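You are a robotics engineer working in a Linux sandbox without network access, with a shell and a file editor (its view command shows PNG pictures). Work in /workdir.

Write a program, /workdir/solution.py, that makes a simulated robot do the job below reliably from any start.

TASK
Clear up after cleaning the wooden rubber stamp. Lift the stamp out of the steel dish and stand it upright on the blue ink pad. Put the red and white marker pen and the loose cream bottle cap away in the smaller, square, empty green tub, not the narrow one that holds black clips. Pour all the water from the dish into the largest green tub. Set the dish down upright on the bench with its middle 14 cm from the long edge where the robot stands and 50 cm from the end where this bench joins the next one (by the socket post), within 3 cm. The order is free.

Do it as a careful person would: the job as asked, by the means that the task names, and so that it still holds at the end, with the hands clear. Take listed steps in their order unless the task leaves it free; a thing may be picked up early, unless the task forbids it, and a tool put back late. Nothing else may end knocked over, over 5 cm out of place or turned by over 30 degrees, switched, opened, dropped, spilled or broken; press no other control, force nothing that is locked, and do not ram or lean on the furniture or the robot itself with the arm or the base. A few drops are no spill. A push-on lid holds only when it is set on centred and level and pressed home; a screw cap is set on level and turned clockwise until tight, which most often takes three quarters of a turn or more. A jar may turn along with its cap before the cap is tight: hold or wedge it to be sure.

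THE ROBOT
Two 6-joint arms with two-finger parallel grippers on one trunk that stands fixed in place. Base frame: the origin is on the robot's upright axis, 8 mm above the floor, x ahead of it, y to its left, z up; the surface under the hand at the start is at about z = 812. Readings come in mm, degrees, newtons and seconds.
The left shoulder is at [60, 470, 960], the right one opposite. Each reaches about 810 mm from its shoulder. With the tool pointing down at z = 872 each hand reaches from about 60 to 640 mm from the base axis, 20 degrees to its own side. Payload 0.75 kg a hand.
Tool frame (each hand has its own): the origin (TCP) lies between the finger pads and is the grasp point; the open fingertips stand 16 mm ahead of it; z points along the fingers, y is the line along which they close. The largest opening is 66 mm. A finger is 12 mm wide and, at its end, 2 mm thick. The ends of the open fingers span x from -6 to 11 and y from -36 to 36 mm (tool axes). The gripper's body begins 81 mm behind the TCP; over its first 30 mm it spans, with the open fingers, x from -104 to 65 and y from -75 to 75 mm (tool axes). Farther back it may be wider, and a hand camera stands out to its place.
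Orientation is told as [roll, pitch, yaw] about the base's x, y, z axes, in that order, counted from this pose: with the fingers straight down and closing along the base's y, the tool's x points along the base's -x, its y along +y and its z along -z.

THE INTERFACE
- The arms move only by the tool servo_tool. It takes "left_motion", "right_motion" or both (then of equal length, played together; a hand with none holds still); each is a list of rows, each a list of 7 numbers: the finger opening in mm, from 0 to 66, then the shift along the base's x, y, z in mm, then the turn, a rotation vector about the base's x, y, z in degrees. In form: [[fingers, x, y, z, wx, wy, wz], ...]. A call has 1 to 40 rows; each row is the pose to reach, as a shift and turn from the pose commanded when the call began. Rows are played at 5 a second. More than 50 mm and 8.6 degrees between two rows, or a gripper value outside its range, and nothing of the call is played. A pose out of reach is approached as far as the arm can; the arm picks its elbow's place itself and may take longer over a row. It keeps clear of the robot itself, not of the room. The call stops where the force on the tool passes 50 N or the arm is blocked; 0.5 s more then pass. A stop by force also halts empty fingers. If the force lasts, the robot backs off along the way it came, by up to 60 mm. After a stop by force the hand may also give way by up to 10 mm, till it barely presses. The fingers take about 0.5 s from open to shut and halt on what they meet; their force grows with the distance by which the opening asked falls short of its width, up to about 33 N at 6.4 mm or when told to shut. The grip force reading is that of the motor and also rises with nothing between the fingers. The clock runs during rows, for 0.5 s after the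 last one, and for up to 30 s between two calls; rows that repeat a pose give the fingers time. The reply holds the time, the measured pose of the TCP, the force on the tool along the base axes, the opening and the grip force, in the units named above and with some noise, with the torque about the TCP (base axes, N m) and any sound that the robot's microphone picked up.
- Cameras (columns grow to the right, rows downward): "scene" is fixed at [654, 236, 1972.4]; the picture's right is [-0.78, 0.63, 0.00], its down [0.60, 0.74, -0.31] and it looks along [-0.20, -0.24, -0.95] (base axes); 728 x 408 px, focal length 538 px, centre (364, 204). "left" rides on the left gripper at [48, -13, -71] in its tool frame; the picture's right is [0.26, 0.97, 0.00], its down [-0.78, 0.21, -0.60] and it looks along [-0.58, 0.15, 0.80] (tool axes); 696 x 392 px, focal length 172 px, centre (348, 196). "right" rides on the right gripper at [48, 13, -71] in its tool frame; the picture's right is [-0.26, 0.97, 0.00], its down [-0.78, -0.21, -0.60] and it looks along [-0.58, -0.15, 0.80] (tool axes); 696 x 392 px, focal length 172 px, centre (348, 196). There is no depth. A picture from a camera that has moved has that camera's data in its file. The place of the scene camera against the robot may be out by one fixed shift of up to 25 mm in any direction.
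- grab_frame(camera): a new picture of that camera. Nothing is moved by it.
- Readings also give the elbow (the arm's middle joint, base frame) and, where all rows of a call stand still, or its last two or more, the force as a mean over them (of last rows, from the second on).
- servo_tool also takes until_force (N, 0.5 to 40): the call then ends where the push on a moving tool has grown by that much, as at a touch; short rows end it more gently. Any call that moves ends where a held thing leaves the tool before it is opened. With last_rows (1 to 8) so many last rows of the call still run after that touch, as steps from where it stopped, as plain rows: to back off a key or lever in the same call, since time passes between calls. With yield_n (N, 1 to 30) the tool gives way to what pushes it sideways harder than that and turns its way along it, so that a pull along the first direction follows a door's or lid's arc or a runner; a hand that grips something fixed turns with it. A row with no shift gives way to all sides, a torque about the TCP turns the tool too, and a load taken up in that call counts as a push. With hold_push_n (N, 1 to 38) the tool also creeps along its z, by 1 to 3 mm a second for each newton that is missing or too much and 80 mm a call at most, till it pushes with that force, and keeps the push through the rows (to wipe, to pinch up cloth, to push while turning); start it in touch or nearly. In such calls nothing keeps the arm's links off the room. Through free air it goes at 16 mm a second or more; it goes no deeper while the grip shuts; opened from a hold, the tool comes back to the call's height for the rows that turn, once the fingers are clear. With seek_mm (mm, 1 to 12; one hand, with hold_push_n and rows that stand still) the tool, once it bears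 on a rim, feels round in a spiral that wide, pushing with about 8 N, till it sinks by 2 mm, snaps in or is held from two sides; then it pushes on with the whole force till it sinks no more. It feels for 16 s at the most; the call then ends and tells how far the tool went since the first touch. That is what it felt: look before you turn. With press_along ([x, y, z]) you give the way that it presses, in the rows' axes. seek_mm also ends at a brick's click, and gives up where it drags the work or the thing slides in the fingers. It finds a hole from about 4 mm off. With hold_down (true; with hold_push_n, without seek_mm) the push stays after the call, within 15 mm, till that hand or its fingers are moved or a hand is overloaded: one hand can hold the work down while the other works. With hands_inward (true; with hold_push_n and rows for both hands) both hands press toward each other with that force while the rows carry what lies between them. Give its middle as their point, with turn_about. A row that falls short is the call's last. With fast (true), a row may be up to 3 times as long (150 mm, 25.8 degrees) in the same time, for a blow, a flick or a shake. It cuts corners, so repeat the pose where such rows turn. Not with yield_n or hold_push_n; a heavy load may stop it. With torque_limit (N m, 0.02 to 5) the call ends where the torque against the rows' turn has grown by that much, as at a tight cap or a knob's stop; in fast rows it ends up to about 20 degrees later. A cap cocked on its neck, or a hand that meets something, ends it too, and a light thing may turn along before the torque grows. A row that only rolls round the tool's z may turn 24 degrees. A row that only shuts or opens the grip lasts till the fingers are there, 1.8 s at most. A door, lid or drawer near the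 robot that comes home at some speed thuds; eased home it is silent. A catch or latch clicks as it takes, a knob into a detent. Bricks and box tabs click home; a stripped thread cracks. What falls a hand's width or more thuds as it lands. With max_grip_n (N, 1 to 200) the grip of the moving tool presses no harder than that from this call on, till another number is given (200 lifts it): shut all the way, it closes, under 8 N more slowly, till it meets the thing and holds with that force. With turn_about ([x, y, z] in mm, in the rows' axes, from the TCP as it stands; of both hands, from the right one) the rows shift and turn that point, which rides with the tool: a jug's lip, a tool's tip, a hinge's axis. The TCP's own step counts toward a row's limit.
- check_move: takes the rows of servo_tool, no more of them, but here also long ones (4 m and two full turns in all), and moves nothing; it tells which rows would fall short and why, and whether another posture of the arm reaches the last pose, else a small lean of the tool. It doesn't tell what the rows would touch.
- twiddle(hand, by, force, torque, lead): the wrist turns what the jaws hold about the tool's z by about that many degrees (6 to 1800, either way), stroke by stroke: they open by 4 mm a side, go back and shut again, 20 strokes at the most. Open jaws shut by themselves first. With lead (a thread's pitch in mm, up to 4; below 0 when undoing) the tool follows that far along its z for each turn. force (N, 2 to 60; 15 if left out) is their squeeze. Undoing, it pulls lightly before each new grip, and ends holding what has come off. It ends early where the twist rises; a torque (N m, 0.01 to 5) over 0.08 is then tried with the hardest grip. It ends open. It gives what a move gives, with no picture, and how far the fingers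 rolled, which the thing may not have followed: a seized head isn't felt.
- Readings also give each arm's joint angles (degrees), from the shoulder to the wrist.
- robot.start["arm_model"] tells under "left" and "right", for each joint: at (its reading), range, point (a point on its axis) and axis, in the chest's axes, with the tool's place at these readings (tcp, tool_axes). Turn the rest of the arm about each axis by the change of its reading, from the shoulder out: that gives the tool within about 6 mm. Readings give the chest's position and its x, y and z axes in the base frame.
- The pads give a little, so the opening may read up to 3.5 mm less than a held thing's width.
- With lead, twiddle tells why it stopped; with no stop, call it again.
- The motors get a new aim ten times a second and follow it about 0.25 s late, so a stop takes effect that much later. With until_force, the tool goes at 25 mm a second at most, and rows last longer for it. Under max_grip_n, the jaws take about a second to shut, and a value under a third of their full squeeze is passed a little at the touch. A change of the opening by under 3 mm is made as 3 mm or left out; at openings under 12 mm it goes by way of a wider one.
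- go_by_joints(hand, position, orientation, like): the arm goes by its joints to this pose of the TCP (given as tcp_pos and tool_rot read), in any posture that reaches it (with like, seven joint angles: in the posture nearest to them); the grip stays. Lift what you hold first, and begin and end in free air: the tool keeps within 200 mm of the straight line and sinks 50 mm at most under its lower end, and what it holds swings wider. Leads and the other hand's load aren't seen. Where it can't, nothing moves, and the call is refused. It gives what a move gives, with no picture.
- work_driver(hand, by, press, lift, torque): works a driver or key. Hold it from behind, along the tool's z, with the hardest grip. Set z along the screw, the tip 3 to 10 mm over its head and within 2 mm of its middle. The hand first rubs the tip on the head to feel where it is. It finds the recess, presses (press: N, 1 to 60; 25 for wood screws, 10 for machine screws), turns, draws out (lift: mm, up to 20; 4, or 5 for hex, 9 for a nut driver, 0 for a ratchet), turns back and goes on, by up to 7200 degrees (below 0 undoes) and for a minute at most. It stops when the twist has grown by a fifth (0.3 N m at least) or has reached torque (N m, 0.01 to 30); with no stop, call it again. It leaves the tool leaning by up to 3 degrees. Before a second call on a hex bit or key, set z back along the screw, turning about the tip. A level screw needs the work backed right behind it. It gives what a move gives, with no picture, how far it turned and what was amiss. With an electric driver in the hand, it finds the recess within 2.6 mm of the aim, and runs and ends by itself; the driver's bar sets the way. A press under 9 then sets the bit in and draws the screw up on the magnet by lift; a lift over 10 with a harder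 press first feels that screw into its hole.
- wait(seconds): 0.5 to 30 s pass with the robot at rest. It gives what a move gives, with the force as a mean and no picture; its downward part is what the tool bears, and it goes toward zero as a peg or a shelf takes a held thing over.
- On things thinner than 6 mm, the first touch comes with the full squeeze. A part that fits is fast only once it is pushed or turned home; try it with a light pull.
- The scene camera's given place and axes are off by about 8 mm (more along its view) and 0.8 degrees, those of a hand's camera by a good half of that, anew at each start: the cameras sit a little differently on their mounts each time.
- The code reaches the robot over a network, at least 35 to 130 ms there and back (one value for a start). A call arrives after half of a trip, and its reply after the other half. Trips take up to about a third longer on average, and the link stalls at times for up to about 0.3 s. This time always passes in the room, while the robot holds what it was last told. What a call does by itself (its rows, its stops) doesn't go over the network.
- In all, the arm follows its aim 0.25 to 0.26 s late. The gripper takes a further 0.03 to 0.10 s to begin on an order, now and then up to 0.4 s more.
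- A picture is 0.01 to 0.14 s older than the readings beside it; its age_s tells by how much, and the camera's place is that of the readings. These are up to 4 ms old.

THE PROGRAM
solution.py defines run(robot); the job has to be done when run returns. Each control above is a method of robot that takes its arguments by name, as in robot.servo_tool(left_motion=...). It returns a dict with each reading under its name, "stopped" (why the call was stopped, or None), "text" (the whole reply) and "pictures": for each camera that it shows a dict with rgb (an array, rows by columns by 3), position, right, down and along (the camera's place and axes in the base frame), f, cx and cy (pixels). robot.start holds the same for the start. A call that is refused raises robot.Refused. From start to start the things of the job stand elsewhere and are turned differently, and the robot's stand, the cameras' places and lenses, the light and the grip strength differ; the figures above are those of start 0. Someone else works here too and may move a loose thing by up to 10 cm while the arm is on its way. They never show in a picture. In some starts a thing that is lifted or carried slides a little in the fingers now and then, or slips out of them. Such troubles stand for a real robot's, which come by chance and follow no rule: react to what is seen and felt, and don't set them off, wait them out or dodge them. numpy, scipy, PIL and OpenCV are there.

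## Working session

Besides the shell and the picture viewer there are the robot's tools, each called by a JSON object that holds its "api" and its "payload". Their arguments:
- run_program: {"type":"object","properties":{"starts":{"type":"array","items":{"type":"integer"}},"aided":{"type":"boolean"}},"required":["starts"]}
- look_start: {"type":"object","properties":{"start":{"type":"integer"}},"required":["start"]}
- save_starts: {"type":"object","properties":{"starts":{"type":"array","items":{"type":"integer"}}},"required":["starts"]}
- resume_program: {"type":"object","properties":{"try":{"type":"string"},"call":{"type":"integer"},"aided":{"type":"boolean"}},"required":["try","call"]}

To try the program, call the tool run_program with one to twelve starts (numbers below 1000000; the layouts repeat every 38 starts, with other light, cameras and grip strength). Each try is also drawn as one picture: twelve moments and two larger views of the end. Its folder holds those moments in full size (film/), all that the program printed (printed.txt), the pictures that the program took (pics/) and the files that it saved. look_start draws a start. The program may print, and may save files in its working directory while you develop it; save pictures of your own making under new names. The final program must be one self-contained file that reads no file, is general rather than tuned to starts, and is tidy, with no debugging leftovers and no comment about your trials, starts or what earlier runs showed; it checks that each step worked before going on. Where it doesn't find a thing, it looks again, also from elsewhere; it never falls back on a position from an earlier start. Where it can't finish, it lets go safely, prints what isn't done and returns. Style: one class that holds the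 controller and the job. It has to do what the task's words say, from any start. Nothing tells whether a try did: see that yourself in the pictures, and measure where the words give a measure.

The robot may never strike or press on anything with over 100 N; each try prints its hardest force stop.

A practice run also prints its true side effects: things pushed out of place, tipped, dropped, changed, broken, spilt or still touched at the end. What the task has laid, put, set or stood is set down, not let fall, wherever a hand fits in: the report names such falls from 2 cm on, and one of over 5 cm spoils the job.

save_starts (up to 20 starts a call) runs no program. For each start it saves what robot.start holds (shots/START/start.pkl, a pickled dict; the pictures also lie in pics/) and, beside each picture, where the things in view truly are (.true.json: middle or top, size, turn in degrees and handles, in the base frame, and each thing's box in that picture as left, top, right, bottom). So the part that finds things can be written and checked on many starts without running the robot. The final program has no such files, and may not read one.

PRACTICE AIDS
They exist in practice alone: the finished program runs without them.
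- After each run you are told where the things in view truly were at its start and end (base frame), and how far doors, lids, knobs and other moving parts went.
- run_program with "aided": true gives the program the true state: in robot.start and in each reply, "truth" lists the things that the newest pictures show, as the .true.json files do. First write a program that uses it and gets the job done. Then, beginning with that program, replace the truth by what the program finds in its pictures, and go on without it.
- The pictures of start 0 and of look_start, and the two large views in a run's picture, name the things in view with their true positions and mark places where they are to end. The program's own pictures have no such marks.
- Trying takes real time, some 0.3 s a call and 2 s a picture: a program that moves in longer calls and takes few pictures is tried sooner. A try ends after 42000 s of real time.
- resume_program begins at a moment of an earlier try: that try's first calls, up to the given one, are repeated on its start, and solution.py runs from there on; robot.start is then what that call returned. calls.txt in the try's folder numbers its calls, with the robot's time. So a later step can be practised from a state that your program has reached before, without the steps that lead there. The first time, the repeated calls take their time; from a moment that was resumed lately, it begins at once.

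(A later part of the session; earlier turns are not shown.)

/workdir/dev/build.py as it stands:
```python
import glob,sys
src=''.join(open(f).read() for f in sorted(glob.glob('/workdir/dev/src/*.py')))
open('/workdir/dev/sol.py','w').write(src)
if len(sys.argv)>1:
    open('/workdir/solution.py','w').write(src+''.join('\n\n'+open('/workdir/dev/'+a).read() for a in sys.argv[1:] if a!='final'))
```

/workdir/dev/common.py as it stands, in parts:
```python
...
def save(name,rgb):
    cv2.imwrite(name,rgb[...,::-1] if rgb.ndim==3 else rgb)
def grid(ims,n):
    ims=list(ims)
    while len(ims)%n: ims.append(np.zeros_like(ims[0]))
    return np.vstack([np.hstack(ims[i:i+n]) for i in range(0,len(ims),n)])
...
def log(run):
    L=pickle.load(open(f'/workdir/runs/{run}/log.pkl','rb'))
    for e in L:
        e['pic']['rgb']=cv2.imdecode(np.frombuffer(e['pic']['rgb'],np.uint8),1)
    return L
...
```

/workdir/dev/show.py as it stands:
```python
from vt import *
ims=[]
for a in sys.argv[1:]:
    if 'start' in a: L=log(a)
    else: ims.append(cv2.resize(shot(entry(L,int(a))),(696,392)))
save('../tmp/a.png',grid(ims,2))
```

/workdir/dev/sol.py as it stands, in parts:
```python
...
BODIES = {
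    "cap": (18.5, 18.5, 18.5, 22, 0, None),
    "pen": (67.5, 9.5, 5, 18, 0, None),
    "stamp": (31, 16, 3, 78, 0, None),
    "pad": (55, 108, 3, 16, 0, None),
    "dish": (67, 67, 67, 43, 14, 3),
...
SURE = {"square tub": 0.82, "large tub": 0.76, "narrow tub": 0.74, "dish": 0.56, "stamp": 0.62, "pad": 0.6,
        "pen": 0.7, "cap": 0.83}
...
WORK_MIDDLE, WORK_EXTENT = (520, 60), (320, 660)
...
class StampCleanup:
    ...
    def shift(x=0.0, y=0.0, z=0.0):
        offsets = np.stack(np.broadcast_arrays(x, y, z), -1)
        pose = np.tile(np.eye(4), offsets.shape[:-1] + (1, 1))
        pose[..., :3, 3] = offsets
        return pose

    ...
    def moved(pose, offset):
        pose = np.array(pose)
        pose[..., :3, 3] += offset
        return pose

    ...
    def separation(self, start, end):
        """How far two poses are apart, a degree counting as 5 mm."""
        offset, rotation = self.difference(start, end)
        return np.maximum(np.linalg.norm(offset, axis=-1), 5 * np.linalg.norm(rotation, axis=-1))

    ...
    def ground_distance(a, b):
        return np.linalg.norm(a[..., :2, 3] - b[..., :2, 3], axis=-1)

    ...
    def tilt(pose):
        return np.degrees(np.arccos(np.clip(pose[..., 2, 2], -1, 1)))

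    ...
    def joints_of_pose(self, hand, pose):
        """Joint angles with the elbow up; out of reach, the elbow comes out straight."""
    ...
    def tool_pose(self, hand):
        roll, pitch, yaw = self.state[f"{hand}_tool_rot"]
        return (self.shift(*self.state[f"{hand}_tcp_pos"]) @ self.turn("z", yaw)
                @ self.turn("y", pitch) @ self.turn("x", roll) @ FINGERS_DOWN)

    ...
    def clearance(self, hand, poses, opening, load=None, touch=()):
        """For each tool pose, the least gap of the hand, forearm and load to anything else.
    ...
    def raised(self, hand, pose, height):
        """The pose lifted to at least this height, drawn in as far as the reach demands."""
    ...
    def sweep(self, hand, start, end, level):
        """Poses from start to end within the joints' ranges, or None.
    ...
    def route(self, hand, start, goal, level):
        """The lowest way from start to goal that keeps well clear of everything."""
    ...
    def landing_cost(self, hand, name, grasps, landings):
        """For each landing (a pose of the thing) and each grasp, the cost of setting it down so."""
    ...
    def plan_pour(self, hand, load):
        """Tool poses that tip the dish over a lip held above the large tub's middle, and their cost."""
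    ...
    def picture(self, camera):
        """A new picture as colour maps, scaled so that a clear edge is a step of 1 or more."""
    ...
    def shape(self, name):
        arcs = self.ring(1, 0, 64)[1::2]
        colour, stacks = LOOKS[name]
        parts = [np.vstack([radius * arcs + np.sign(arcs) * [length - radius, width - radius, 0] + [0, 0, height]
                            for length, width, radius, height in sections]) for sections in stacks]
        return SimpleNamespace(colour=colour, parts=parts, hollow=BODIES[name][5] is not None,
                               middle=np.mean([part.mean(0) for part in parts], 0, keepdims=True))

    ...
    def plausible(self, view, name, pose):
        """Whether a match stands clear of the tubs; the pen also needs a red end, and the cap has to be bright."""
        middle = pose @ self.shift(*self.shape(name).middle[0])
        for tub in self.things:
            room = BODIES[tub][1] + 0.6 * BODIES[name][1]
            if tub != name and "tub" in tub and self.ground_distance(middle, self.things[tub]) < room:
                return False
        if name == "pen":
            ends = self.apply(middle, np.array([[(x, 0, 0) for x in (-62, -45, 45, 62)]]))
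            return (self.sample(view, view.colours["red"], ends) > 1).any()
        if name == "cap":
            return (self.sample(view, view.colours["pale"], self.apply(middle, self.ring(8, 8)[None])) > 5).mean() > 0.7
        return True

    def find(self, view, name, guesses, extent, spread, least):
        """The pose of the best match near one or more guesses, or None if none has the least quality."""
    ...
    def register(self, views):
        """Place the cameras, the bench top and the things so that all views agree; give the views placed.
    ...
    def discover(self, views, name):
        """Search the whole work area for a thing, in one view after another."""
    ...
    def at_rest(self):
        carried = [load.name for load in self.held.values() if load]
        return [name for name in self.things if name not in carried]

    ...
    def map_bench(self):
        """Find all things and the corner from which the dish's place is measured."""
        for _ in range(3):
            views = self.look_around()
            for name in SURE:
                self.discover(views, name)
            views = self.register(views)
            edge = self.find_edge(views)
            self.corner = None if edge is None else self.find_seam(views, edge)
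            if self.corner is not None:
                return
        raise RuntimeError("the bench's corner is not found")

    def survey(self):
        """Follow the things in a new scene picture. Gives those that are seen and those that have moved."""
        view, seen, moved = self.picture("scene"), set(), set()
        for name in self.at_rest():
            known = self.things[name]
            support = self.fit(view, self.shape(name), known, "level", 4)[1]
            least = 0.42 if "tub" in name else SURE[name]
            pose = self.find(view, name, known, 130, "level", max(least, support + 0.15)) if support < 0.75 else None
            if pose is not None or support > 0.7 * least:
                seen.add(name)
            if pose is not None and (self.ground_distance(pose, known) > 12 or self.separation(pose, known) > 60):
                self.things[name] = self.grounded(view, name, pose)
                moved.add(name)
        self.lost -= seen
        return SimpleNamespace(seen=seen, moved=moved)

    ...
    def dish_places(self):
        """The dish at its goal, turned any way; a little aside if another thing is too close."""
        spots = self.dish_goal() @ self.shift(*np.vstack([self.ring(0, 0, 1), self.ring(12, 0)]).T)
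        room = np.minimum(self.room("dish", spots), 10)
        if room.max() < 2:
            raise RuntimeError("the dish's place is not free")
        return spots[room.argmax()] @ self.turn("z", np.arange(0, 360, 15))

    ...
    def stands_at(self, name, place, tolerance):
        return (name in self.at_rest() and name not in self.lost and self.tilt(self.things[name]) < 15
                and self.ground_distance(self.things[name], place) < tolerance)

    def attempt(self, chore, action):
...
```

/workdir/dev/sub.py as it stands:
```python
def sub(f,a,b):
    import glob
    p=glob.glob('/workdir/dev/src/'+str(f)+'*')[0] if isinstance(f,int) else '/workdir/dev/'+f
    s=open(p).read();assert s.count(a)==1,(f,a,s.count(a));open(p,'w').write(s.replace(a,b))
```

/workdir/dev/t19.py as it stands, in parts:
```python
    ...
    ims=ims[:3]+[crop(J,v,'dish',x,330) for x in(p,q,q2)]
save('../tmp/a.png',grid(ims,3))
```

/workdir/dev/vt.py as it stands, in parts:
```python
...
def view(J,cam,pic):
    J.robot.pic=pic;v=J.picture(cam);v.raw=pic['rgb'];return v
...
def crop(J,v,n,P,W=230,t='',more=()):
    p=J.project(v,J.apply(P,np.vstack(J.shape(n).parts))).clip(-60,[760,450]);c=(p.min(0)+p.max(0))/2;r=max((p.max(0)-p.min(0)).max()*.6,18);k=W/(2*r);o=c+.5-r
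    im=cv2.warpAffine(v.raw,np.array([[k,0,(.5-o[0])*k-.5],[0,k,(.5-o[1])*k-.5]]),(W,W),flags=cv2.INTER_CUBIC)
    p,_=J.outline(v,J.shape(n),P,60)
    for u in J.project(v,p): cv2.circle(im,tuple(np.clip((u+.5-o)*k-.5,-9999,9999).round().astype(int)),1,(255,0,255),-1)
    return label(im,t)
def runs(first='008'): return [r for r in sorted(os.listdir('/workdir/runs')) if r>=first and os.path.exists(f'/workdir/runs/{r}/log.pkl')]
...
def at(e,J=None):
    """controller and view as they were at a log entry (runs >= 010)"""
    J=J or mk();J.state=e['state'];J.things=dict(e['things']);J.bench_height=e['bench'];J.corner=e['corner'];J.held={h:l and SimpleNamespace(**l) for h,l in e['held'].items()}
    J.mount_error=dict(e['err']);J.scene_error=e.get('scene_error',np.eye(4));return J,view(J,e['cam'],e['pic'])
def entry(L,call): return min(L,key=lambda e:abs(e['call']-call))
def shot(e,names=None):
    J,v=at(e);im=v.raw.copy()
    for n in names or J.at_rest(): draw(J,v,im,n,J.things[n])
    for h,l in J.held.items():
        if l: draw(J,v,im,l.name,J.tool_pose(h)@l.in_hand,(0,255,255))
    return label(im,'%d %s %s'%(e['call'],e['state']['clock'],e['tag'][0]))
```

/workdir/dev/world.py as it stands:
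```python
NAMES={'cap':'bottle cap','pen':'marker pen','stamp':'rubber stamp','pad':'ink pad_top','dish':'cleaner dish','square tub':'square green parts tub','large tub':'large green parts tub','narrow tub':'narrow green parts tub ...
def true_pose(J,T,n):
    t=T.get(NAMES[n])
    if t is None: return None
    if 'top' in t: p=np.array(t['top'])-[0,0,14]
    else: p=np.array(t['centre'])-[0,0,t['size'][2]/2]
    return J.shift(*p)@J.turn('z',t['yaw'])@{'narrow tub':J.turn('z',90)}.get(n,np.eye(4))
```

{"api": "run_program", "payload": {"starts": [39,50,51,52,63,65], "aided": true}}

```text
start 39: the program ran to its end; ended at 254 s after 192 calls; force stops 0; side effects: none; picture: runs/011_start39/film.png
truly, at the start (base frame, mm): rubber stamp middle [604.0, -85.0, 871.0], turned 96.0 degrees; ink pad top [544.0, -416.0, 842.0], turned 24.0 degrees; marker pen middle [437.0, -153.0, 837.0], turned -29.0 degrees; square green parts tub middle [758.0, -298.0, 913.0], turned 45.0 degrees; bottle cap middle [456.0, -20.0, 839.0], turned 96.0 degrees; cleaner dish middle [604.0, -85.0, 849.0], turned 96.0 degrees; large green parts tub middle [549.0, 190.0, 923.0], turned 21.0 degrees; black packing bench top [907.0, -476.0, 828.0], turned 96.0 degrees; sealer plug middle [386.0, 576.0, 928.0], turned 96.0 degrees; ink pad middle [529.0, -383.0, 836.0], turned 24.0 degrees; narrow green parts tub middle [645.0, 481.0, 913.0], turned 96.0 degrees; spring clip middle [608.0, 501.0, 834.0], turned 92.0 degrees
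truly, at the end (base frame, mm): rubber stamp middle [546.0, -420.0, 881.0], turned 25.0 degrees; ink pad top [544.0, -416.0, 842.0], turned 24.0 degrees; marker pen middle [778.0, -279.0, 840.0], turned -78.0 degrees; square green parts tub middle [758.0, -298.0, 913.0], turned 45.0 degrees; bottle cap middle [741.0, -252.0, 843.0], turned -132.0 degrees; cleaner dish middle [469.0, -15.0, 849.0], turned 96.0 degrees; large green parts tub middle [549.0, 190.0, 923.0], turned 21.0 degrees; black packing bench top [907.0, -476.0, 828.0], turned 96.0 degrees; sealer plug middle [386.0, 576.0, 928.0], turned 96.0 degrees; ink pad middle [529.0, -383.0, 836.0], turned 24.0 degrees; narrow green parts tub middle [645.0, 481.0, 913.0], turned 96.0 degrees
truly, parts that move: spring clip turns from 0 (shut) to 140 (open) degrees: -0 at the start, -0 to -0 on the way, -0 at the end; spring clip turns from 0 (shut) to 140 (open) degrees: -0 at the start, -0 to -0 on the way, -0 at the end; spring clip turns from 0 (shut) to 140 (open) degrees: -0 at the start, -0 to -0 on the way, -0 at the end; spring clip turns from 0 (shut) to 140 (open) degrees: -0 at the start, -0 to -0 on the way, -0 at the end; spring clip turns from 0 (shut) to 140 (open) degrees: -0 at the start, -0 to -0 on the way, -0 at the end; spring clip turns from 0 (shut) to 140 (open) degrees: -0 at the start, -0 to -0 on the way, -0 at the end
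24.6 #21 goal [470.  -9. 818.] [ -7.  10. -10.] edge 1.38/0.56 seam 0.55/0.04
38.3 #26 MOVED marker pen [ 437. -153.  837.] -> [ 428. -218.  838.] 93
40.9 #28 look pen 0.82 ELSEWHERE [ 19 -26 -11] tilt 90/0
43.5 #30 survey moved pen [ 424. -213.  818.] [ -3   5 -11] tilt 90/0
146.7 #114 survey moved stamp [ 549. -423.  839.] [ 3 -3 -3] tilt 0/0
While trying to set the dish down at its place: the left hand has no clear way
225.1 #169 recover True the left hand has no clear way [3.0, 25.9]
253.2 #192 dish [-8.  4. -0.] stamp [ 0 -4 14] 0 pen [28 -1  3] cap [21 45  4] 87 pics

start 50: the program ran to its end; ended at 231 s after 183 calls; force stops 0; side effects: none; picture: runs/011_start50/film.png
truly, at the start (base frame, mm): rubber stamp middle [562.0, 61.0, 870.0], turned 93.0 degrees; ink pad top [524.0, -292.0, 841.0], turned 66.0 degrees; marker pen middle [462.0, -37.0, 837.0], turned -93.0 degrees; square green parts tub middle [758.0, -228.0, 912.0], turned 120.0 degrees; bottle cap middle [418.0, 133.0, 838.0], turned 93.0 degrees; cleaner dish middle [563.0, 61.0, 849.0], turned 93.0 degrees; large green parts tub middle [491.0, 382.0, 922.0], turned -21.0 degrees; black packing bench top [847.0, -343.0, 827.0], turned 93.0 degrees; sealer plug middle [375.0, 731.0, 927.0], turned 93.0 degrees; ink pad middle [491.0, -278.0, 835.0], turned 66.0 degrees; narrow green parts tub middle [629.0, 625.0, 912.0], turned 93.0 degrees
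truly, at the end (base frame, mm): rubber stamp middle [522.0, -292.0, 881.0], turned 65.0 degrees; ink pad top [521.0, -292.0, 842.0], turned 65.0 degrees; marker pen middle [737.0, -226.0, 841.0], turned 81.0 degrees; square green parts tub middle [758.0, -229.0, 912.0], turned 120.0 degrees; bottle cap middle [765.0, -255.0, 842.0], turned 130.0 degrees; cleaner dish middle [435.0, 136.0, 849.0], turned 113.0 degrees; large green parts tub middle [491.0, 382.0, 922.0], turned -21.0 degrees; black packing bench top [847.0, -343.0, 827.0], turned 93.0 degrees; sealer plug middle [375.0, 731.0, 927.0], turned 93.0 degrees; ink pad middle [488.0, -277.0, 836.0], turned 65.0 degrees; narrow green parts tub middle [629.0, 625.0, 912.0], turned 93.0 degrees
truly, parts that move: spring clip turns from 0 (shut) to 140 (open) degrees: -0 at the start, -0 to -0 on the way, -0 at the end; spring clip turns from 0 (shut) to 140 (open) degrees: -0 at the start, -0 to -0 on the way, -0 at the end; spring clip turns from 0 (shut) to 140 (open) degrees: -0 at the start, -0 to -0 on the way, -0 at the end; spring clip turns from 0 (shut) to 140 (open) degrees: -0 at the start, -0 to -0 on the way, -0 at the end; spring clip turns from 0 (shut) to 140 (open) degrees: -0 at the start, -0 to -0 on the way, -0 at the end; spring clip turns from 0 (shut) to 140 (open) degrees: -0 at the start, -0 to -0 on the way, -0 at the end
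23.7 #21 goal [435. 139. 825.] [-3.  6. -2.] edge 1.14/0.48 seam 0.60/0.07
130.6 #103 survey moved stamp [ 505. -280.  841.] [-4  3  0] tilt 0/0
230.0 #183 dish [-3.  2.  0.] stamp [ 0 -1 14] 0 pen [13 17  5] cap [-26   7   4] 89 pics

start 51: the program ran to its end; ended at 218 s after 161 calls; force stops 0; side effects: none; picture: runs/011_start51/film.png
truly, at the start (base frame, mm): rubber stamp middle [509.0, -46.0, 862.0], turned 85.0 degrees; ink pad top [293.0, -426.0, 833.0], turned 13.0 degrees; marker pen middle [380.0, -109.0, 828.0], turned 66.0 degrees; square green parts tub middle [581.0, -261.0, 904.0], turned -85.0 degrees; bottle cap middle [377.0, 46.0, 830.0], turned 85.0 degrees; cleaner dish middle [509.0, -46.0, 840.0], turned 85.0 degrees; large green parts tub middle [518.0, 271.0, 914.0], turned -78.0 degrees; black packing bench top [729.0, -489.0, 819.0], turned 85.0 degrees; ink pad middle [285.0, -391.0, 827.0], turned 13.0 degrees; spring clip middle [486.0, -570.0, 826.0], turned 22.0 degrees; spring clip middle [483.0, -587.0, 828.0], turned 23.0 degrees; spring clip middle [477.0, -615.0, 827.0], turned -26.0 degrees; spring clip middle [504.0, -592.0, 832.0], turned 68.0 degrees; spring clip middle [510.0, -578.0, 825.0], turned 73.0 degrees; spring clip middle [500.0, -623.0, 827.0], turned -32.0 degrees; spring clip middle [532.0, -617.0, 844.0], turned 12.0 degrees
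truly, at the end (base frame, mm): rubber stamp middle [293.0, -426.0, 872.0], turned -167.0 degrees; ink pad top [293.0, -426.0, 833.0], turned 13.0 degrees; marker pen middle [558.0, -268.0, 833.0], turned 127.0 degrees; square green parts tub middle [581.0, -261.0, 904.0], turned -85.0 degrees; bottle cap middle [598.0, -275.0, 834.0], turned -145.0 degrees; cleaner dish middle [396.0, 41.0, 840.0], turned 113.0 degrees; large green parts tub middle [518.0, 271.0, 914.0], turned -78.0 degrees; black packing bench top [729.0, -489.0, 819.0], turned 85.0 degrees; ink pad middle [285.0, -391.0, 827.0], turned 13.0 degrees; spring clip middle [486.0, -570.0, 826.0], turned 22.0 degrees; spring clip middle [483.0, -587.0, 828.0], turned 23.0 degrees; spring clip middle [477.0, -615.0, 827.0], turned -26.0 degrees; spring clip middle [504.0, -592.0, 832.0], turned 68.0 degrees; spring clip middle [532.0, -617.0, 844.0], turned 12.0 degrees; spring clip middle [524.0, -592.0, 826.0], turned 122.0 degrees; spring clip middle [540.0, -573.0, 825.0], turned 63.0 degrees
truly, parts that move: spring clip turns from 0 (shut) to 140 (open) degrees: -0 at the start, -0 to -0 on the way, -0 at the end; spring clip turns from 0 (shut) to 140 (open) degrees: -0 at the start, -0 to -0 on the way, -0 at the end; spring clip turns from 0 (shut) to 140 (open) degrees: -0 at the start, -0 to -0 on the way, -0 at the end; spring clip turns from 0 (shut) to 140 (open) degrees: -0 at the start, -0 to -0 on the way, -0 at the end; spring clip turns from 0 (shut) to 140 (open) degrees: -0 at the start, -0 to -0 on the way, -0 at the end
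24.0 #21 goal [398.  42. 818.] [ 1. -2. -1.] edge 0.82/0.46 seam 1.21/0.04
109.0 #80 survey moved stamp [513. -44. 822.] [ 4  2 -1] tilt 0/0
110.8 #83 look stamp 0.81 ELSEWHERE [ 3  1 -1] tilt 0/0
153.2 #116 survey moved stamp [ 295. -435.  830.] [ 2 -9 -3] tilt 0/0
216.7 #161 dish [-1. -3. -0.] stamp [ 0  0 14] 0 pen [  5 -24   5] cap [15 16  4] 76 pics

start 52: the program ran to its end; ended at 193 s after 150 calls; force stops 0; side effects: none; picture: runs/011_start52/film.png
truly, at the start (base frame, mm): rubber stamp middle [507.0, 39.0, 870.0], turned 93.0 degrees; ink pad top [417.0, -241.0, 841.0], turned -179.0 degrees; marker pen middle [328.0, 16.0, 836.0], turned 152.0 degrees; square green parts tub middle [609.0, -251.0, 912.0], turned -110.0 degrees; bottle cap middle [363.0, 112.0, 838.0], turned 93.0 degrees; cleaner dish middle [507.0, 39.0, 848.0], turned 93.0 degrees; large green parts tub middle [487.0, 353.0, 922.0], turned 146.0 degrees; black packing bench top [787.0, -368.0, 827.0], turned 93.0 degrees; sealer plug middle [327.0, 711.0, 927.0], turned 93.0 degrees; narrow green parts tub middle [579.0, 602.0, 912.0], turned 93.0 degrees; ink pad middle [417.0, -277.0, 835.0], turned -179.0 degrees; spring clip middle [558.0, -500.0, 836.0], turned 32.0 degrees; spring clip middle [558.0, -483.0, 834.0], turned 30.0 degrees; spring clip middle [556.0, -528.0, 835.0], turned -18.0 degrees; spring clip middle [578.0, -502.0, 839.0], turned 76.0 degrees; spring clip middle [579.0, -533.0, 835.0], turned -23.0 degrees
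truly, at the end (base frame, mm): rubber stamp middle [419.0, -246.0, 880.0], turned 1.0 degrees; ink pad top [417.0, -241.0, 841.0], turned -179.0 degrees; marker pen middle [590.0, -236.0, 841.0], turned -141.0 degrees; square green parts tub middle [610.0, -251.0, 912.0], turned -110.0 degrees; bottle cap middle [644.0, -264.0, 849.0], turned -105.0 degrees; cleaner dish middle [379.0, 116.0, 848.0], turned 114.0 degrees; large green parts tub middle [487.0, 353.0, 922.0], turned 146.0 degrees; black packing bench top [787.0, -368.0, 827.0], turned 93.0 degrees; sealer plug middle [327.0, 711.0, 927.0], turned 93.0 degrees; narrow green parts tub middle [579.0, 602.0, 912.0], turned 93.0 degrees; ink pad middle [417.0, -277.0, 835.0], turned -179.0 degrees; spring clip middle [558.0, -500.0, 836.0], turned 32.0 degrees; spring clip middle [558.0, -483.0, 834.0], turned 30.0 degrees; spring clip middle [556.0, -528.0, 835.0], turned -18.0 degrees; spring clip middle [578.0, -502.0, 839.0], turned 76.0 degrees; spring clip middle [579.0, -533.0, 835.0], turned -23.0 degrees
truly, parts that move: spring clip turns from 0 (shut) to 140 (open) degrees: -0 at the start, -0 to -0 on the way, -0 at the end; spring clip turns from 0 (shut) to 140 (open) degrees: -0 at the start, -0 to -0 on the way, -0 at the end; spring clip turns from 0 (shut) to 140 (open) degrees: -0 at the start, -0 to -0 on the way, -0 at the end; spring clip turns from 0 (shut) to 140 (open) degrees: -0 at the start, -0 to -0 on the way, -0 at the end; spring clip turns from 0 (shut) to 140 (open) degrees: -0 at the start, -0 to -0 on the way, -0 at the end; spring clip turns from 0 (shut) to 140 (open) degrees: -0 at the start, -0 to -0 on the way, -0 at the end; spring clip turns from 0 (shut) to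 140 (open) degrees: -0 at the start, -0 to -0 on the way, -0 at the end
23.8 #21 goal [381. 120. 825.] [-2.  7. -2.] edge 0.72/0.46 seam 0.77/0.00
192.3 #150 dish [-4.  3. -0.] stamp [-2  5 14] 0 pen [ -7 -24   5] cap [ 1 36 11] 70 pics

start 63: the program ran to its end; ended at 202 s after 154 calls; force stops 0; side effects: none; picture: runs/011_start63/film.png
truly, at the start (base frame, mm): rubber stamp middle [557.0, 14.0, 855.0], turned 93.0 degrees; ink pad top [446.0, -177.0, 826.0], turned 113.0 degrees; marker pen middle [350.0, -24.0, 821.0], turned 171.0 degrees; square green parts tub middle [653.0, -152.0, 897.0], turned -86.0 degrees; bottle cap middle [413.0, 86.0, 823.0], turned 93.0 degrees; cleaner dish middle [557.0, 14.0, 833.0], turned 93.0 degrees; large green parts tub middle [567.0, 323.0, 907.0], turned -52.0 degrees; black packing bench top [841.0, -391.0, 812.0], turned 93.0 degrees; sealer plug middle [371.0, 684.0, 912.0], turned 93.0 degrees; narrow green parts tub middle [625.0, 577.0, 897.0], turned 93.0 degrees
truly, at the end (base frame, mm): rubber stamp middle [454.0, -175.0, 865.0], turned 115.0 degrees; ink pad top [446.0, -177.0, 826.0], turned 113.0 degrees; marker pen middle [665.0, -145.0, 825.0], turned -60.0 degrees; square green parts tub middle [653.0, -152.0, 897.0], turned -86.0 degrees; bottle cap middle [617.0, -202.0, 827.0], turned -69.0 degrees; cleaner dish middle [433.0, 83.0, 833.0], turned 105.0 degrees; large green parts tub middle [567.0, 323.0, 907.0], turned -52.0 degrees; black packing bench top [841.0, -391.0, 812.0], turned 93.0 degrees; sealer plug middle [371.0, 684.0, 912.0], turned 93.0 degrees; narrow green parts tub middle [625.0, 577.0, 897.0], turned 93.0 degrees
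truly, parts that move: spring clip turns from 0 (shut) to 140 (open) degrees: -0 at the start, -0 to -0 on the way, -0 at the end; spring clip turns from 0 (shut) to 140 (open) degrees: -0 at the start, -0 to -0 on the way, -0 at the end; spring clip turns from 0 (shut) to 140 (open) degrees: -0 at the start, -0 to -0 on the way, -0 at the end; spring clip turns from 0 (shut) to 140 (open) degrees: -0 at the start, -0 to -0 on the way, -0 at the end
24.0 #21 goal [436.  84. 814.] [ 2. -3.  2.] edge 1.23/0.65 seam 0.95/0.00
101.7 #77 MOVED marker pen [ 640. -158.  824.] -> [ 665. -145.  825.] 144
200.9 #154 dish [-0. -4. -0.] stamp [-1 -8 14] 0 pen [-6 12  4] cap [ 47 -39   4] 71 pics

start 65: the program ran to its end; ended at 412 s after 296 calls; force stops 0; side effects: none; picture: runs/011_start65/film.png
truly, at the start (base frame, mm): rubber stamp middle [509.0, -26.0, 863.0], turned 87.0 degrees; ink pad top [316.0, -280.0, 834.0], turned 162.0 degrees; marker pen middle [323.0, -162.0, 829.0], turned -44.0 degrees; square green parts tub middle [655.0, -266.0, 905.0], turned 66.0 degrees; bottle cap middle [374.0, 63.0, 831.0], turned 87.0 degrees; cleaner dish middle [509.0, -26.0, 842.0], turned 87.0 degrees; large green parts tub middle [527.0, 272.0, 915.0], turned -77.0 degrees; black packing bench top [743.0, -461.0, 820.0], turned 87.0 degrees; sealer plug middle [403.0, 662.0, 920.0], turned 87.0 degrees; ink pad middle [305.0, -315.0, 828.0], turned 162.0 degrees; spring clip middle [502.0, -550.0, 828.0], turned 24.0 degrees; spring clip middle [500.0, -567.0, 829.0], turned 25.0 degrees; spring clip middle [495.0, -595.0, 828.0], turned -24.0 degrees; spring clip middle [520.0, -571.0, 833.0], turned 69.0 degrees; spring clip middle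 [526.0, -557.0, 826.0], turned 74.0 degrees; spring clip middle [518.0, -603.0, 829.0], turned -30.0 degrees
truly, at the end (base frame, mm): rubber stamp middle [315.0, -278.0, 873.0], turned 162.0 degrees; ink pad top [316.0, -280.0, 834.0], turned 162.0 degrees; marker pen middle [323.0, -162.0, 829.0], turned -44.0 degrees; square green parts tub middle [655.0, -266.0, 905.0], turned 66.0 degrees; bottle cap middle [374.0, 63.0, 831.0], turned 87.0 degrees; cleaner dish middle [509.0, -26.0, 842.0], turned 87.0 degrees; large green parts tub middle [527.0, 272.0, 915.0], turned -77.0 degrees; black packing bench top [743.0, -461.0, 820.0], turned 87.0 degrees; sealer plug middle [403.0, 662.0, 920.0], turned 87.0 degrees; ink pad middle [305.0, -315.0, 828.0], turned 162.0 degrees; spring clip middle [502.0, -550.0, 828.0], turned 24.0 degrees; spring clip middle [500.0, -567.0, 829.0], turned 25.0 degrees; spring clip middle [495.0, -595.0, 828.0], turned -24.0 degrees; spring clip middle [520.0, -571.0, 833.0], turned 69.0 degrees; spring clip middle [526.0, -557.0, 826.0], turned 74.0 degrees; spring clip middle [518.0, -603.0, 829.0], turned -30.0 degrees
truly, parts that move: spring clip turns from 0 (shut) to 140 (open) degrees: -0 at the start, -0 to -0 on the way, -0 at the end; spring clip turns from 0 (shut) to 140 (open) degrees: -0 at the start, -0 to -0 on the way, -0 at the end; spring clip turns from 0 (shut) to 140 (open) degrees: -0 at the start, -0 to -0 on the way, -0 at the end; spring clip turns from 0 (shut) to 140 (open) degrees: -0 at the start, -0 to -0 on the way, -0 at the end
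le trying to put the cap into the square tub: the square tub is not found
232.4 #170 recover True the square tub is not found [66.0, 65.6]
While trying to pour the water into the large tub: the dish's place is not free
232.4 #172 recover True the dish's place is not free [66.0, 65.6]
While trying to set the dish down at its place: the dish is not empty yet
232.4 #172 recover True the dish is not empty yet [66.0, 65.6]
232.4 #175 look_around
While trying to put the pen into the square tub: the square tub is not found
259.4 #192 recover True the square tub is not found [66.0, 65.6]
259.4 #194 look_around
While trying to put the cap into the square tub: the square tub is not found
286.9 #211 recover True the square tub is not found [66.0, 65.6]
While trying to pour the water into the large tub: the dish's place is not free
286.9 #213 recover True the dish's place is not free [66.0, 65.6]
While trying to set the dish down at its place: the dish is not empty yet
286.9 #213 recover True the dish is not empty yet [66.0, 65.6]
286.9 #216 look_around
While trying to put the pen into the square tub: the square tub is not found
316.6 #233 recover True the square tub is not found [66.0, 65.6]
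316.6 #235 look_around
While trying to put the cap into the square tub: the square tub is not found
343.4 #252 recover True the square tub is not found [66.0, 65.6]
While trying to pour the water into the large tub: the dish's place is not free
343.4 #254 recover True the dish's place is not free [66.0, 65.6]
While trying to set the dish down at its place: the dish is not empty yet
343.4 #254 recover True the dish is not empty yet [66.0, 65.6]
343.4 #257 look_around
While trying to put the pen into the square tub: the square tub is not found
372.8 #274 recover True the square tub is not found [66.0, 65.6]
372.8 #276 look_around
While trying to put the cap into the square tub: the square tub is not found
401.9 #293 recover True the square tub is not found [66.0, 65.6]
While trying to pour the water into the large tub: the dish's place is not free
401.9 #295 recover True the dish's place is not free [66.0, 65.6]
While trying to set the dish down at its place: the dish is not empty yet
401.9 #295 recover True the dish is not empty yet [66.0, 65.6]
Not done: put the pen into the square tub; put the cap into the square tub; pour the water into the large tub; set the dish down at its place
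401.9 #296 dish [115. -87.   0.] stamp [ 2 -2 14] 0 pen [-40 346   0] cap [186 391   0] 174 pics
```

```bash
cd /workdir; head -12 runs/011_start65/notes.txt; sed -n '/stand the stamp/,/== pour/p' runs/011_start50/notes.txt; sed -n '/put the pen/,/fingers/p;/== pour/,$p' runs/011_start39/notes.txt; cd dev; python3 show.py 011_start65 21 011_start39 28 29 30
```

```text
0.0 #0 == map the bench
0.0 #0 look_around
3.0 #2 calib left 0.6859094028647448 [1.7 5.6 3.5]
15.0 #12 calib right 0.7189848466548466 [ 5.6  1.9 -4.6]
24.4 #21 goal [418.  64. 824.] [23.  3.  4.] edge 0.45/0.39 seam 0.19/0.05
24.4 #21 squ[ -8 -53   4]  lar[29 -3  4]  nar[  36 -739    4]  dis[22 -3  4]  sta[22 -2  4]  pad[13 -3  4]  pen[17  0  4]  cap[22  0  4] 
24.4 #21 == put the pen into the square tub
24.4 #23 look_around
52.8 #40 recover True the square tub is not found [66.0, 66.0]
52.8 #40 == put the cap into the square tub
52.8 #42 look_around
79.6 #59 recover True the square tub is not found [66.0, 66.0]
99.6 #75 == stand the stamp on the ink pad
105.4 #82 look stamp 0.90 [ 1  4 -2 -3  1 -6] [ 1  9 -1] tilt 0/3
107.3 #84 look stamp 0.88 [ 0 -1  0  1  2  0] [2 7 0] tilt 0/3
109.4 #85 contact [-0.6  0.2  1. ]
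111.0 #86 fingers 0 26.4
113.1 #88 load stamp 0.74 26.4 [ 6  1 -8  1 -7 -2] [-5  5  0] tilt 1/5
120.6 #94 load stamp 0.72 26.4 [0 0 0 0 0 0] [-6  8 -1] tilt 4/1
120.6 #94 landing 0.37 [-19   4  -1   2   0   1]
124.6 #98 load stamp 0.70 26.4 [ 1  1 -2  1 -1  0] [-8  9 -2] tilt 5/4
124.6 #98 landing 0.38 [-28   7  -1   3  -1   2]
127.0 #99 contact [5.  3.4 6.2]
128.6 #100 fingers 50.0 50.4
130.6 #102 look stamp 0.85 [ 8  3  0 -4  3  1] [-3  7 -1] tilt 0/2
130.6 #102 == pour the water into the large tub
193.4 #151 == stand the stamp on the ink pad
205.9 #162 look stamp 0.72 [ 9 -1 -5  0 -2  4] [ 1  4 -7] tilt 0/2
209.0 #165 look stamp 0.79 [-1 -1  1 -1 -1  0] [-1  3 -7] tilt 0/3
210.9 #166 contact [0.5 2.5 2. ]
212.5 #167 fingers 0 26.4
214.6 #169 load stamp 0.80 26.4 [ 2 -3 -5  1 -2  1] [ 0  4 -3] tilt 2/2
217.6 #173 load stamp 0.75 26.4 [-1 -1  2 -1  1  0] [-1  4 -4] tilt 1/1
217.6 #173 landing 0.70 [-3 -5  3  2 -1  3]
219.1 #175 load stamp 0.79 26.4 [-1 -1  1  0  0  0] [-1  4 -4] tilt 3/2
219.1 #175 landing 0.72 [-4 -5  2  1 -2  3]
220.9 #176 contact [-0.4  0.8  4.9]
222.6 #177 fingers 50.0 49.6
224.5 #179 look stamp 0.69 [ 3  0 -4 -6 -5  0] [-2  5 -8] tilt 0/9
224.5 #179 recover False None [25.6, 49.6]
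230.0 #183 dish [-3.  2.  0.] stamp [ 0 -1 14] 0 pen [13 17  5] cap [-26   7   4] 89 pics
24.6 #21 == put the pen into the square tub
38.3 #26 MOVED marker pen [ 437. -153.  837.] -> [ 428. -218.  838.] 93
40.9 #28 look pen 0.82 ELSEWHERE [ 19 -26 -11] tilt 90/0
43.5 #30 survey moved pen [ 424. -213.  818.] [ -3   5 -11] tilt 90/0
45.2 #33 look pen 0.98 [  7 -11  10  -2  -2   3] [ 4 -5 -1] tilt 90/3
47.2 #35 look pen 0.93 [ 3 -5 -2  2  2  0] [  8 -10  -3] tilt 90/1
49.2 #36 contact [ 0.8 -1.1  2.6]
50.8 #37 fingers 0 15.9
143.4 #111 == pour the water into the large tub
146.7 #114 survey moved stamp [ 549. -423.  839.] [ 3 -3 -3] tilt 0/0
154.8 #122 look dish 0.69 [-4  1  2  0 -2 -1] [0 1 0] tilt 0/2
159.0 #126 look dish 0.72 [-1  0  0 -2  1 -1] [-1  2  0] tilt 0/2
160.9 #127 contact [0.4 2.  1.4]
162.5 #128 fingers 0 3.8
164.3 #130 load dish 0.46 3.8 [ 1 -2  0  0  0  0] [0 3 1] tilt 1/2
171.9 #136 load dish 0.47 3.8 [ 1  0 -1  0  0  0] [-1  1  0] tilt 2/1
171.9 #137 landing 0.66 [-4 -1  0  0  0  0]
175.7 #141 load dish 0.46 3.8 [0 0 1 0 0 0] [-1  1  1] tilt 2/1
175.7 #142 landing 0.67 [-4 -1  0  0  0  0]
177.6 #143 contact [-1.4  3.9  5. ]
179.2 #144 fingers 26.0 25.9
181.2 #146 look dish 0.71 [ 2  3  2  0 -2  1] [1 0 1] tilt 0/2
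193.0 #154 look dish 0.78 [ 1 -1  6  3 -2 -1] [ 4 -3  5] tilt 0/4
194.8 #156 look dish 0.75 [-1 -1  1  0  0 -6] [ 3 -5  5] tilt 0/4
196.7 #157 contact [-2.2  1.9 -4.2]
198.3 #158 fingers 0 3.5
200.1 #160 load dish 0.50 3.5 [ 2  1  6 -3 -2  1] [ 8 -4  1] tilt 2/6
225.1 #169 == set the dish down at its place
225.1 #169 recover True the left hand has no clear way [3.0, 25.9]
235.0 #175 load dish 0.53 3.0 [-3 -3 -1 -1  1 -1] [ 3 -5 -2] tilt 4/0
235.0 #176 landing 0.64 [ 1 -3  0  0  0  0]
239.0 #180 load dish 0.59 3.0 [-1 -2 -2  0  0 -1] [ 0 -5 -1] tilt 5/1
239.0 #181 landing 0.64 [-2 -2  0  0  0  0]
241.1 #182 contact [-0.5 -0.7  1.6]
242.5 #183 contact [-0.5 -1.1  2.9]
243.9 #184 contact [ 0.1 -2.3  7.4]
245.5 #185 fingers 26.0 26.2
247.5 #187 look dish 0.85 [ 2  1 -3  3 -3  3] [ 1 -2  1] tilt 0/4
247.5 #187 recover False None [26.2, 25.9]
253.2 #192 dish [-8.  4. -0.] stamp [ 0 -4 14] 0 pen [28 -1  3] cap [21 45  4] 87 pics
```

View /workdir/tmp/a.png

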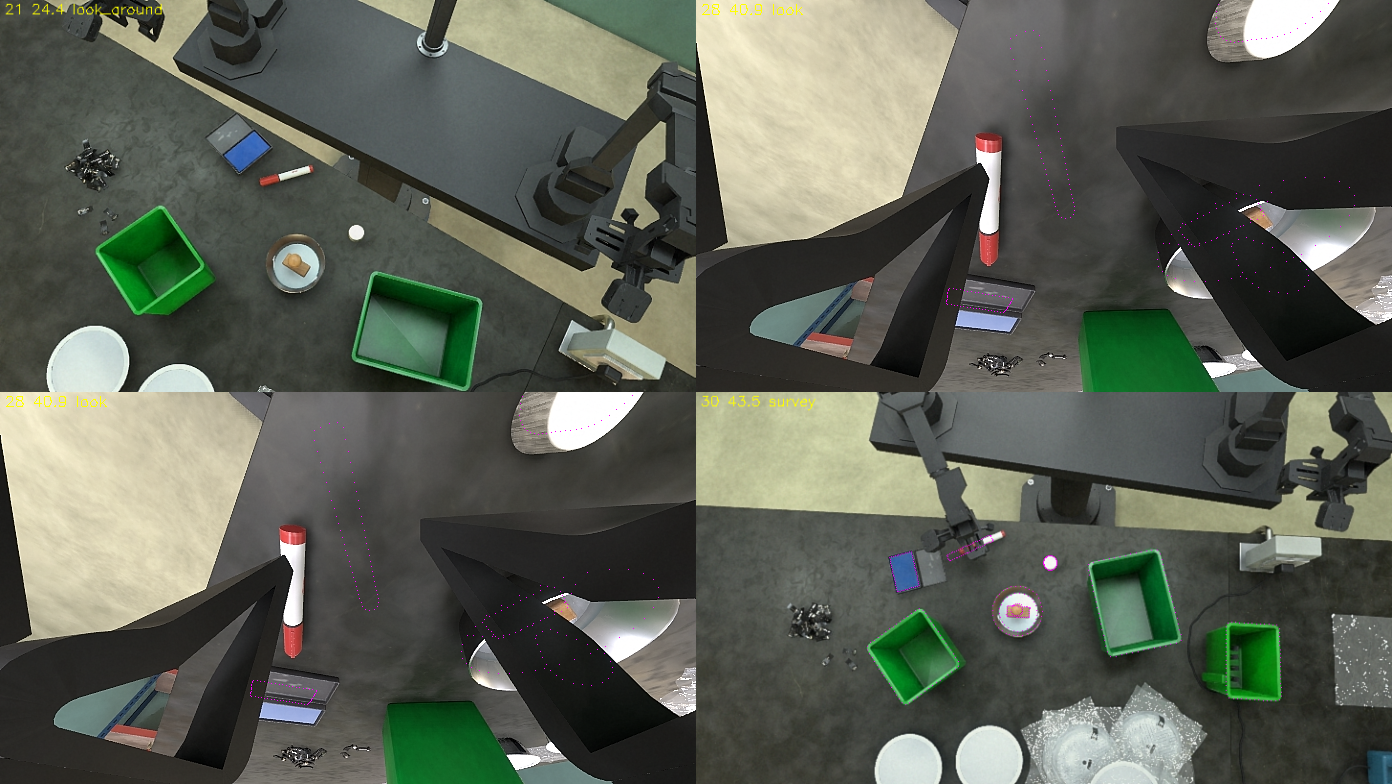

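```bash
cd /workdir/dev && cat >> vt.py <<'EOF'
def first_views(r):
    L=log(r);E=[e for e in L if e['tag'][0]=='look_around'];k=[e['cam'] for e in E].index('scene');E=[E[k]]+E[:k]
    V=[at(e)[1] for e in E];J=at(E[0])[0];return J,L,V,E[0]['T']
EOF
cat > t22.py <<'EOF'
from vt import *
J,L,V,T=first_views('011_start65');ims=[]
for n in list(SURE)[:3]:
    for v in V:
        p=J.find(v,n,J.shift(*WORK_MIDDLE,820),WORK_EXTENT,'far',0)
        ims.append(crop(J,v,n,p if p is not None else np.eye(4),155,'%s %.2f z%.0f'%(n[:2],J.quality,0 if p is None else p[2,3]-820)))
save('../tmp/a.png',np.vstack([grid(ims,9),cv2.resize(grid([v.raw for v in V[1:]],4),(1395,393),interpolation=cv2.INTER_AREA)]))
EOF
python3 t22.py
```

```text
(no output)
```

View /workdir/tmp/a.png

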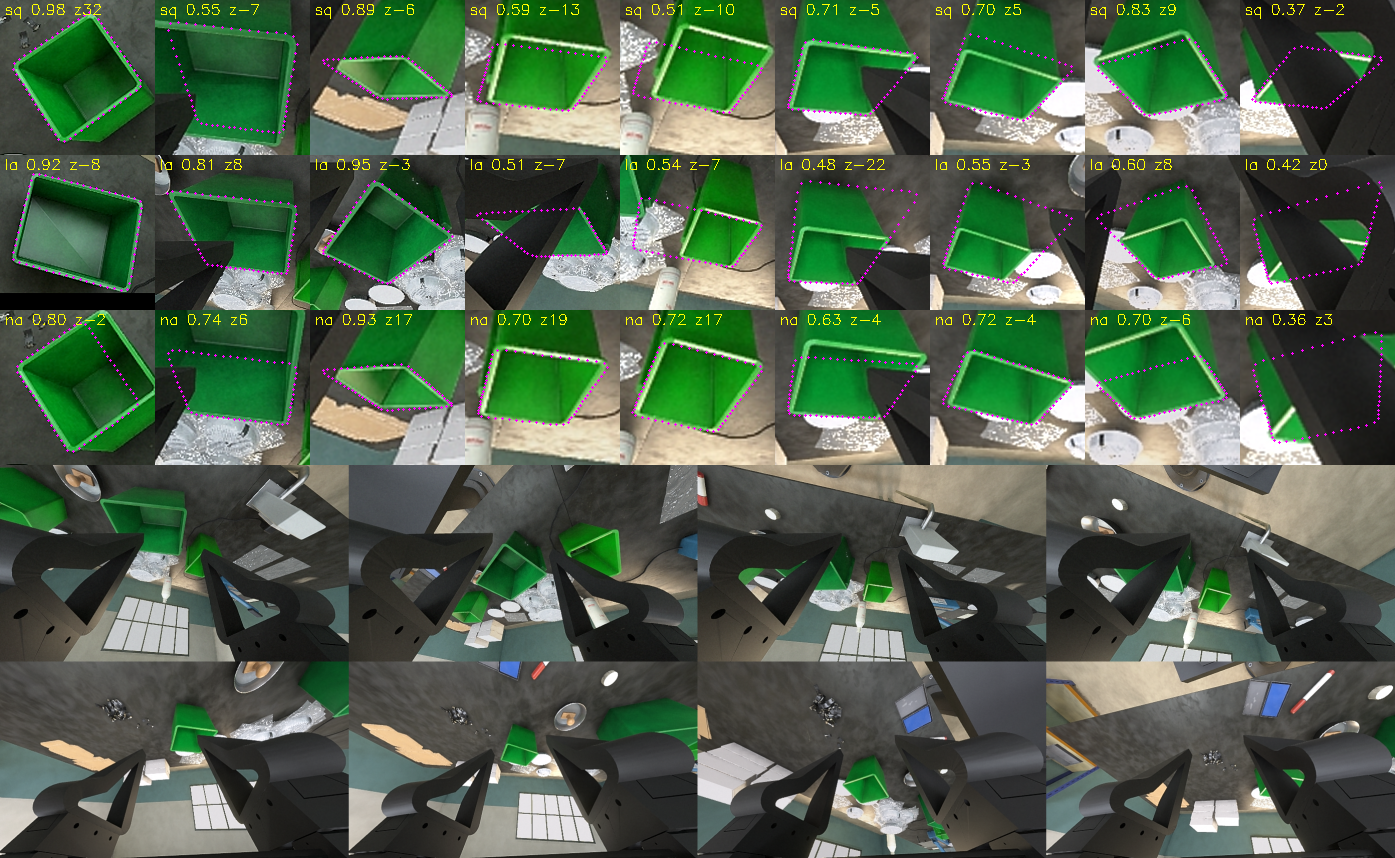

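```bash
cd /workdir/dev && python3 - <<'EOF'
from sub import sub
sub(4,'''        """Whether a match stands clear of the tubs; the pen also needs a red end, and the cap has to be bright."""
        middle = pose @ self.shift(*self.shape(name).middle[0])
        for tub in self.things:
            room = BODIES[tub][1] + 0.6 * BODIES[name][1]
            if tub != name and "tub" in tub and self.ground_distance(middle, self.things[tub]) < room:
                return False
''','''        """Whether a match is seen from above and clear of the tubs, a pen has a red end and a cap is bright."""
        middle = pose @ self.shift(*self.shape(name).middle[0])
        if view.pose[2, 3] - middle[2, 3] < 0.4 * self.ground_distance(view.pose, middle):
            return False
        for tub in {"square tub", "large tub"} & set(self.things) - {name}:
            if self.ground_distance(middle, self.things[tub]) < BODIES[tub][1] + 0.6 * BODIES[name][1]:
                return False
''')
sub(5,'''                self.discover(views, name)
            views = self.register(views)
''','''                self.discover(views[:1], name)
            views = self.register(views)
            for name in SURE:
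                if name not in self.things:
                    self.discover(views, name)
''')
sub(5,'(self.ground_distance(pose, known) > 12 or self.separation(pose, known) > 60)','self.ground_distance(pose, known) > 15')
sub(6,'''        return (name in self.at_rest() and name not in self.lost and self.tilt(self.things[name]) < 15
                and self.ground_distance(self.things[name], place) < tolerance)
''','''        if name not in self.at_rest() or name in self.lost:
            return False
        seen = self.find(self.picture("scene"), name, self.things[name], 20, "level", SURE[name])
        pose = self.things[name] if seen is None else seen
        return self.tilt(pose) < 15 and self.ground_distance(pose, place) < tolerance
''')
EOF
python3 build.py; cat > t23.py <<'EOF'
from vt import *
ims=[]
for r in runs('010'):
    E=[e for e in log(r) if 'sight_landing' in e['tag'] and e['cam']=='right' and e['held']['right']['name']=='stamp']
    ims.append(cv2.resize(shot(E[0],['pad']),(464,261),interpolation=cv2.INTER_AREA))
save('../tmp/a.png',grid(ims,3))
EOF
python3 t23.py
```

```text
(no output)
```

View /workdir/tmp/a.png

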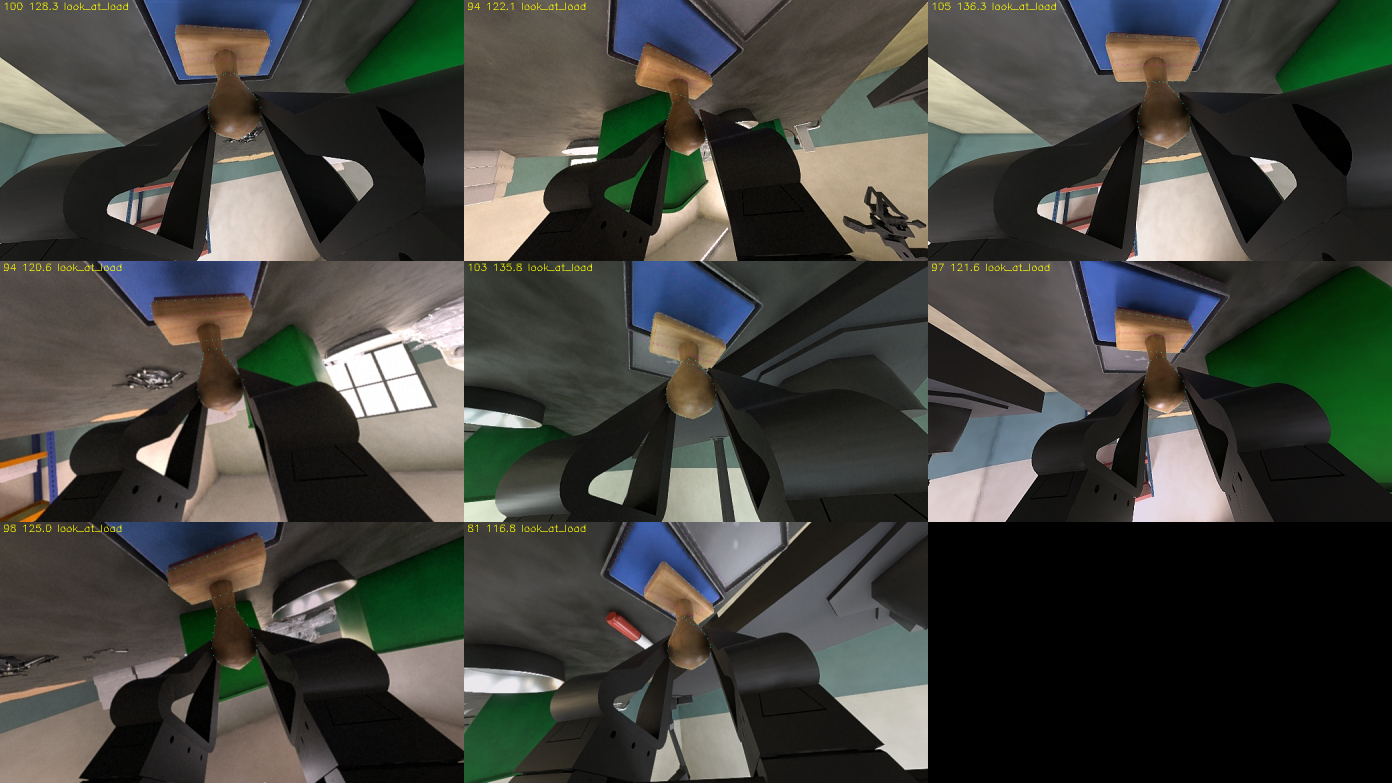

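```bash
cd /workdir/dev && cat > t24.py <<'EOF'
from vt import *
L=log('011_start39');e=entry(L,165);J,v=at(e);h='left';l=J.held[h];print(e['call'],e['tag'])
P=J.dish_places();c=J.landing_cost(h,'dish',np.linalg.inv(l.in_hand)[None],P)[:,0];g=J.moved(P[c.argmin()],[0,0,40])@np.linalg.inv(l.in_hand);s=J.tool_pose(h)
print(J.joints_of_pose(h,s).round(),J.joints_of_pose(h,g).round(),J.joints_of_pose(h,l.lifted).round(),J.clearance(h,np.array([s,g]),3,l),J.tilt(s),J.tilt(g),s[:3,3],g[:3,3])
for rise in range(0,391,60):
    H=g[2,3]+rise;st=[s,J.raised(h,s,H),J.raised(h,g,H),g];legs=[J.sweep(h,a,b,True) for a,b in zip(st,st[1:])]
    print(rise,[None if x is None else round(J.clearance(h,x,3,l).min()) for x in legs])
print(J.route(h,s,g,True).shape)
path=J.plan_pour(h,l)[0];print(J.joints_of_pose(h,path).round()[::3])
EOF
python3 t24.py; sed -n 160,175p ../runs/011_start39/calls.txt | cut -c1-250
```

```text
165 ['survey', 'locate', 'pour', 'attempt']
[ 46.  26.  51.  -8.  86. -24.] [ 56.  39.  62.  -6.  59. -31.] [ 63.  40.  66. -18.  57. -13.] [25.24139656 26.96245425] 161.07154385049915 160.4612220059523 [ 450.9  101.6 1080.5] [404.24085294 -15.17597595 904.27382269]
0 [25, -5, 27]
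60 [25, -5, 27]
120 [25, -4, 23]
180 [25, 29, 9]
240 [25, 89, 6]
300 [25, 149, -1]
360 [25, 209, -5]
160 200.2 s grab_frame
161 204.2 s servo_tool
162 204.3 s grab_frame
163 207.9 s servo_tool
164 208.0 s grab_frame
165 208.3 s grab_frame
166 213.6 s servo_tool
167 218.1 s servo_tool
168 220.7 s wait
169 225.1 s servo_tool
170 230.9 s servo_tool
171 232.3 s servo_tool
172 232.3 s grab_frame
173 233.8 s servo_tool
174 235.0 s servo_tool
175 235.1 s grab_frameTraceback (most recent call last):
  File "/workdir/dev/t24.py", line 8, in <module>
    print(J.route(h,s,g,True).shape)
          ~~~~~~~^^^^^^^^^^^^
  File "/workdir/dev/sol.py", line 375, in route
    raise RuntimeError(f"the {hand} hand has no clear way")
RuntimeError: the left hand has no clear way
```

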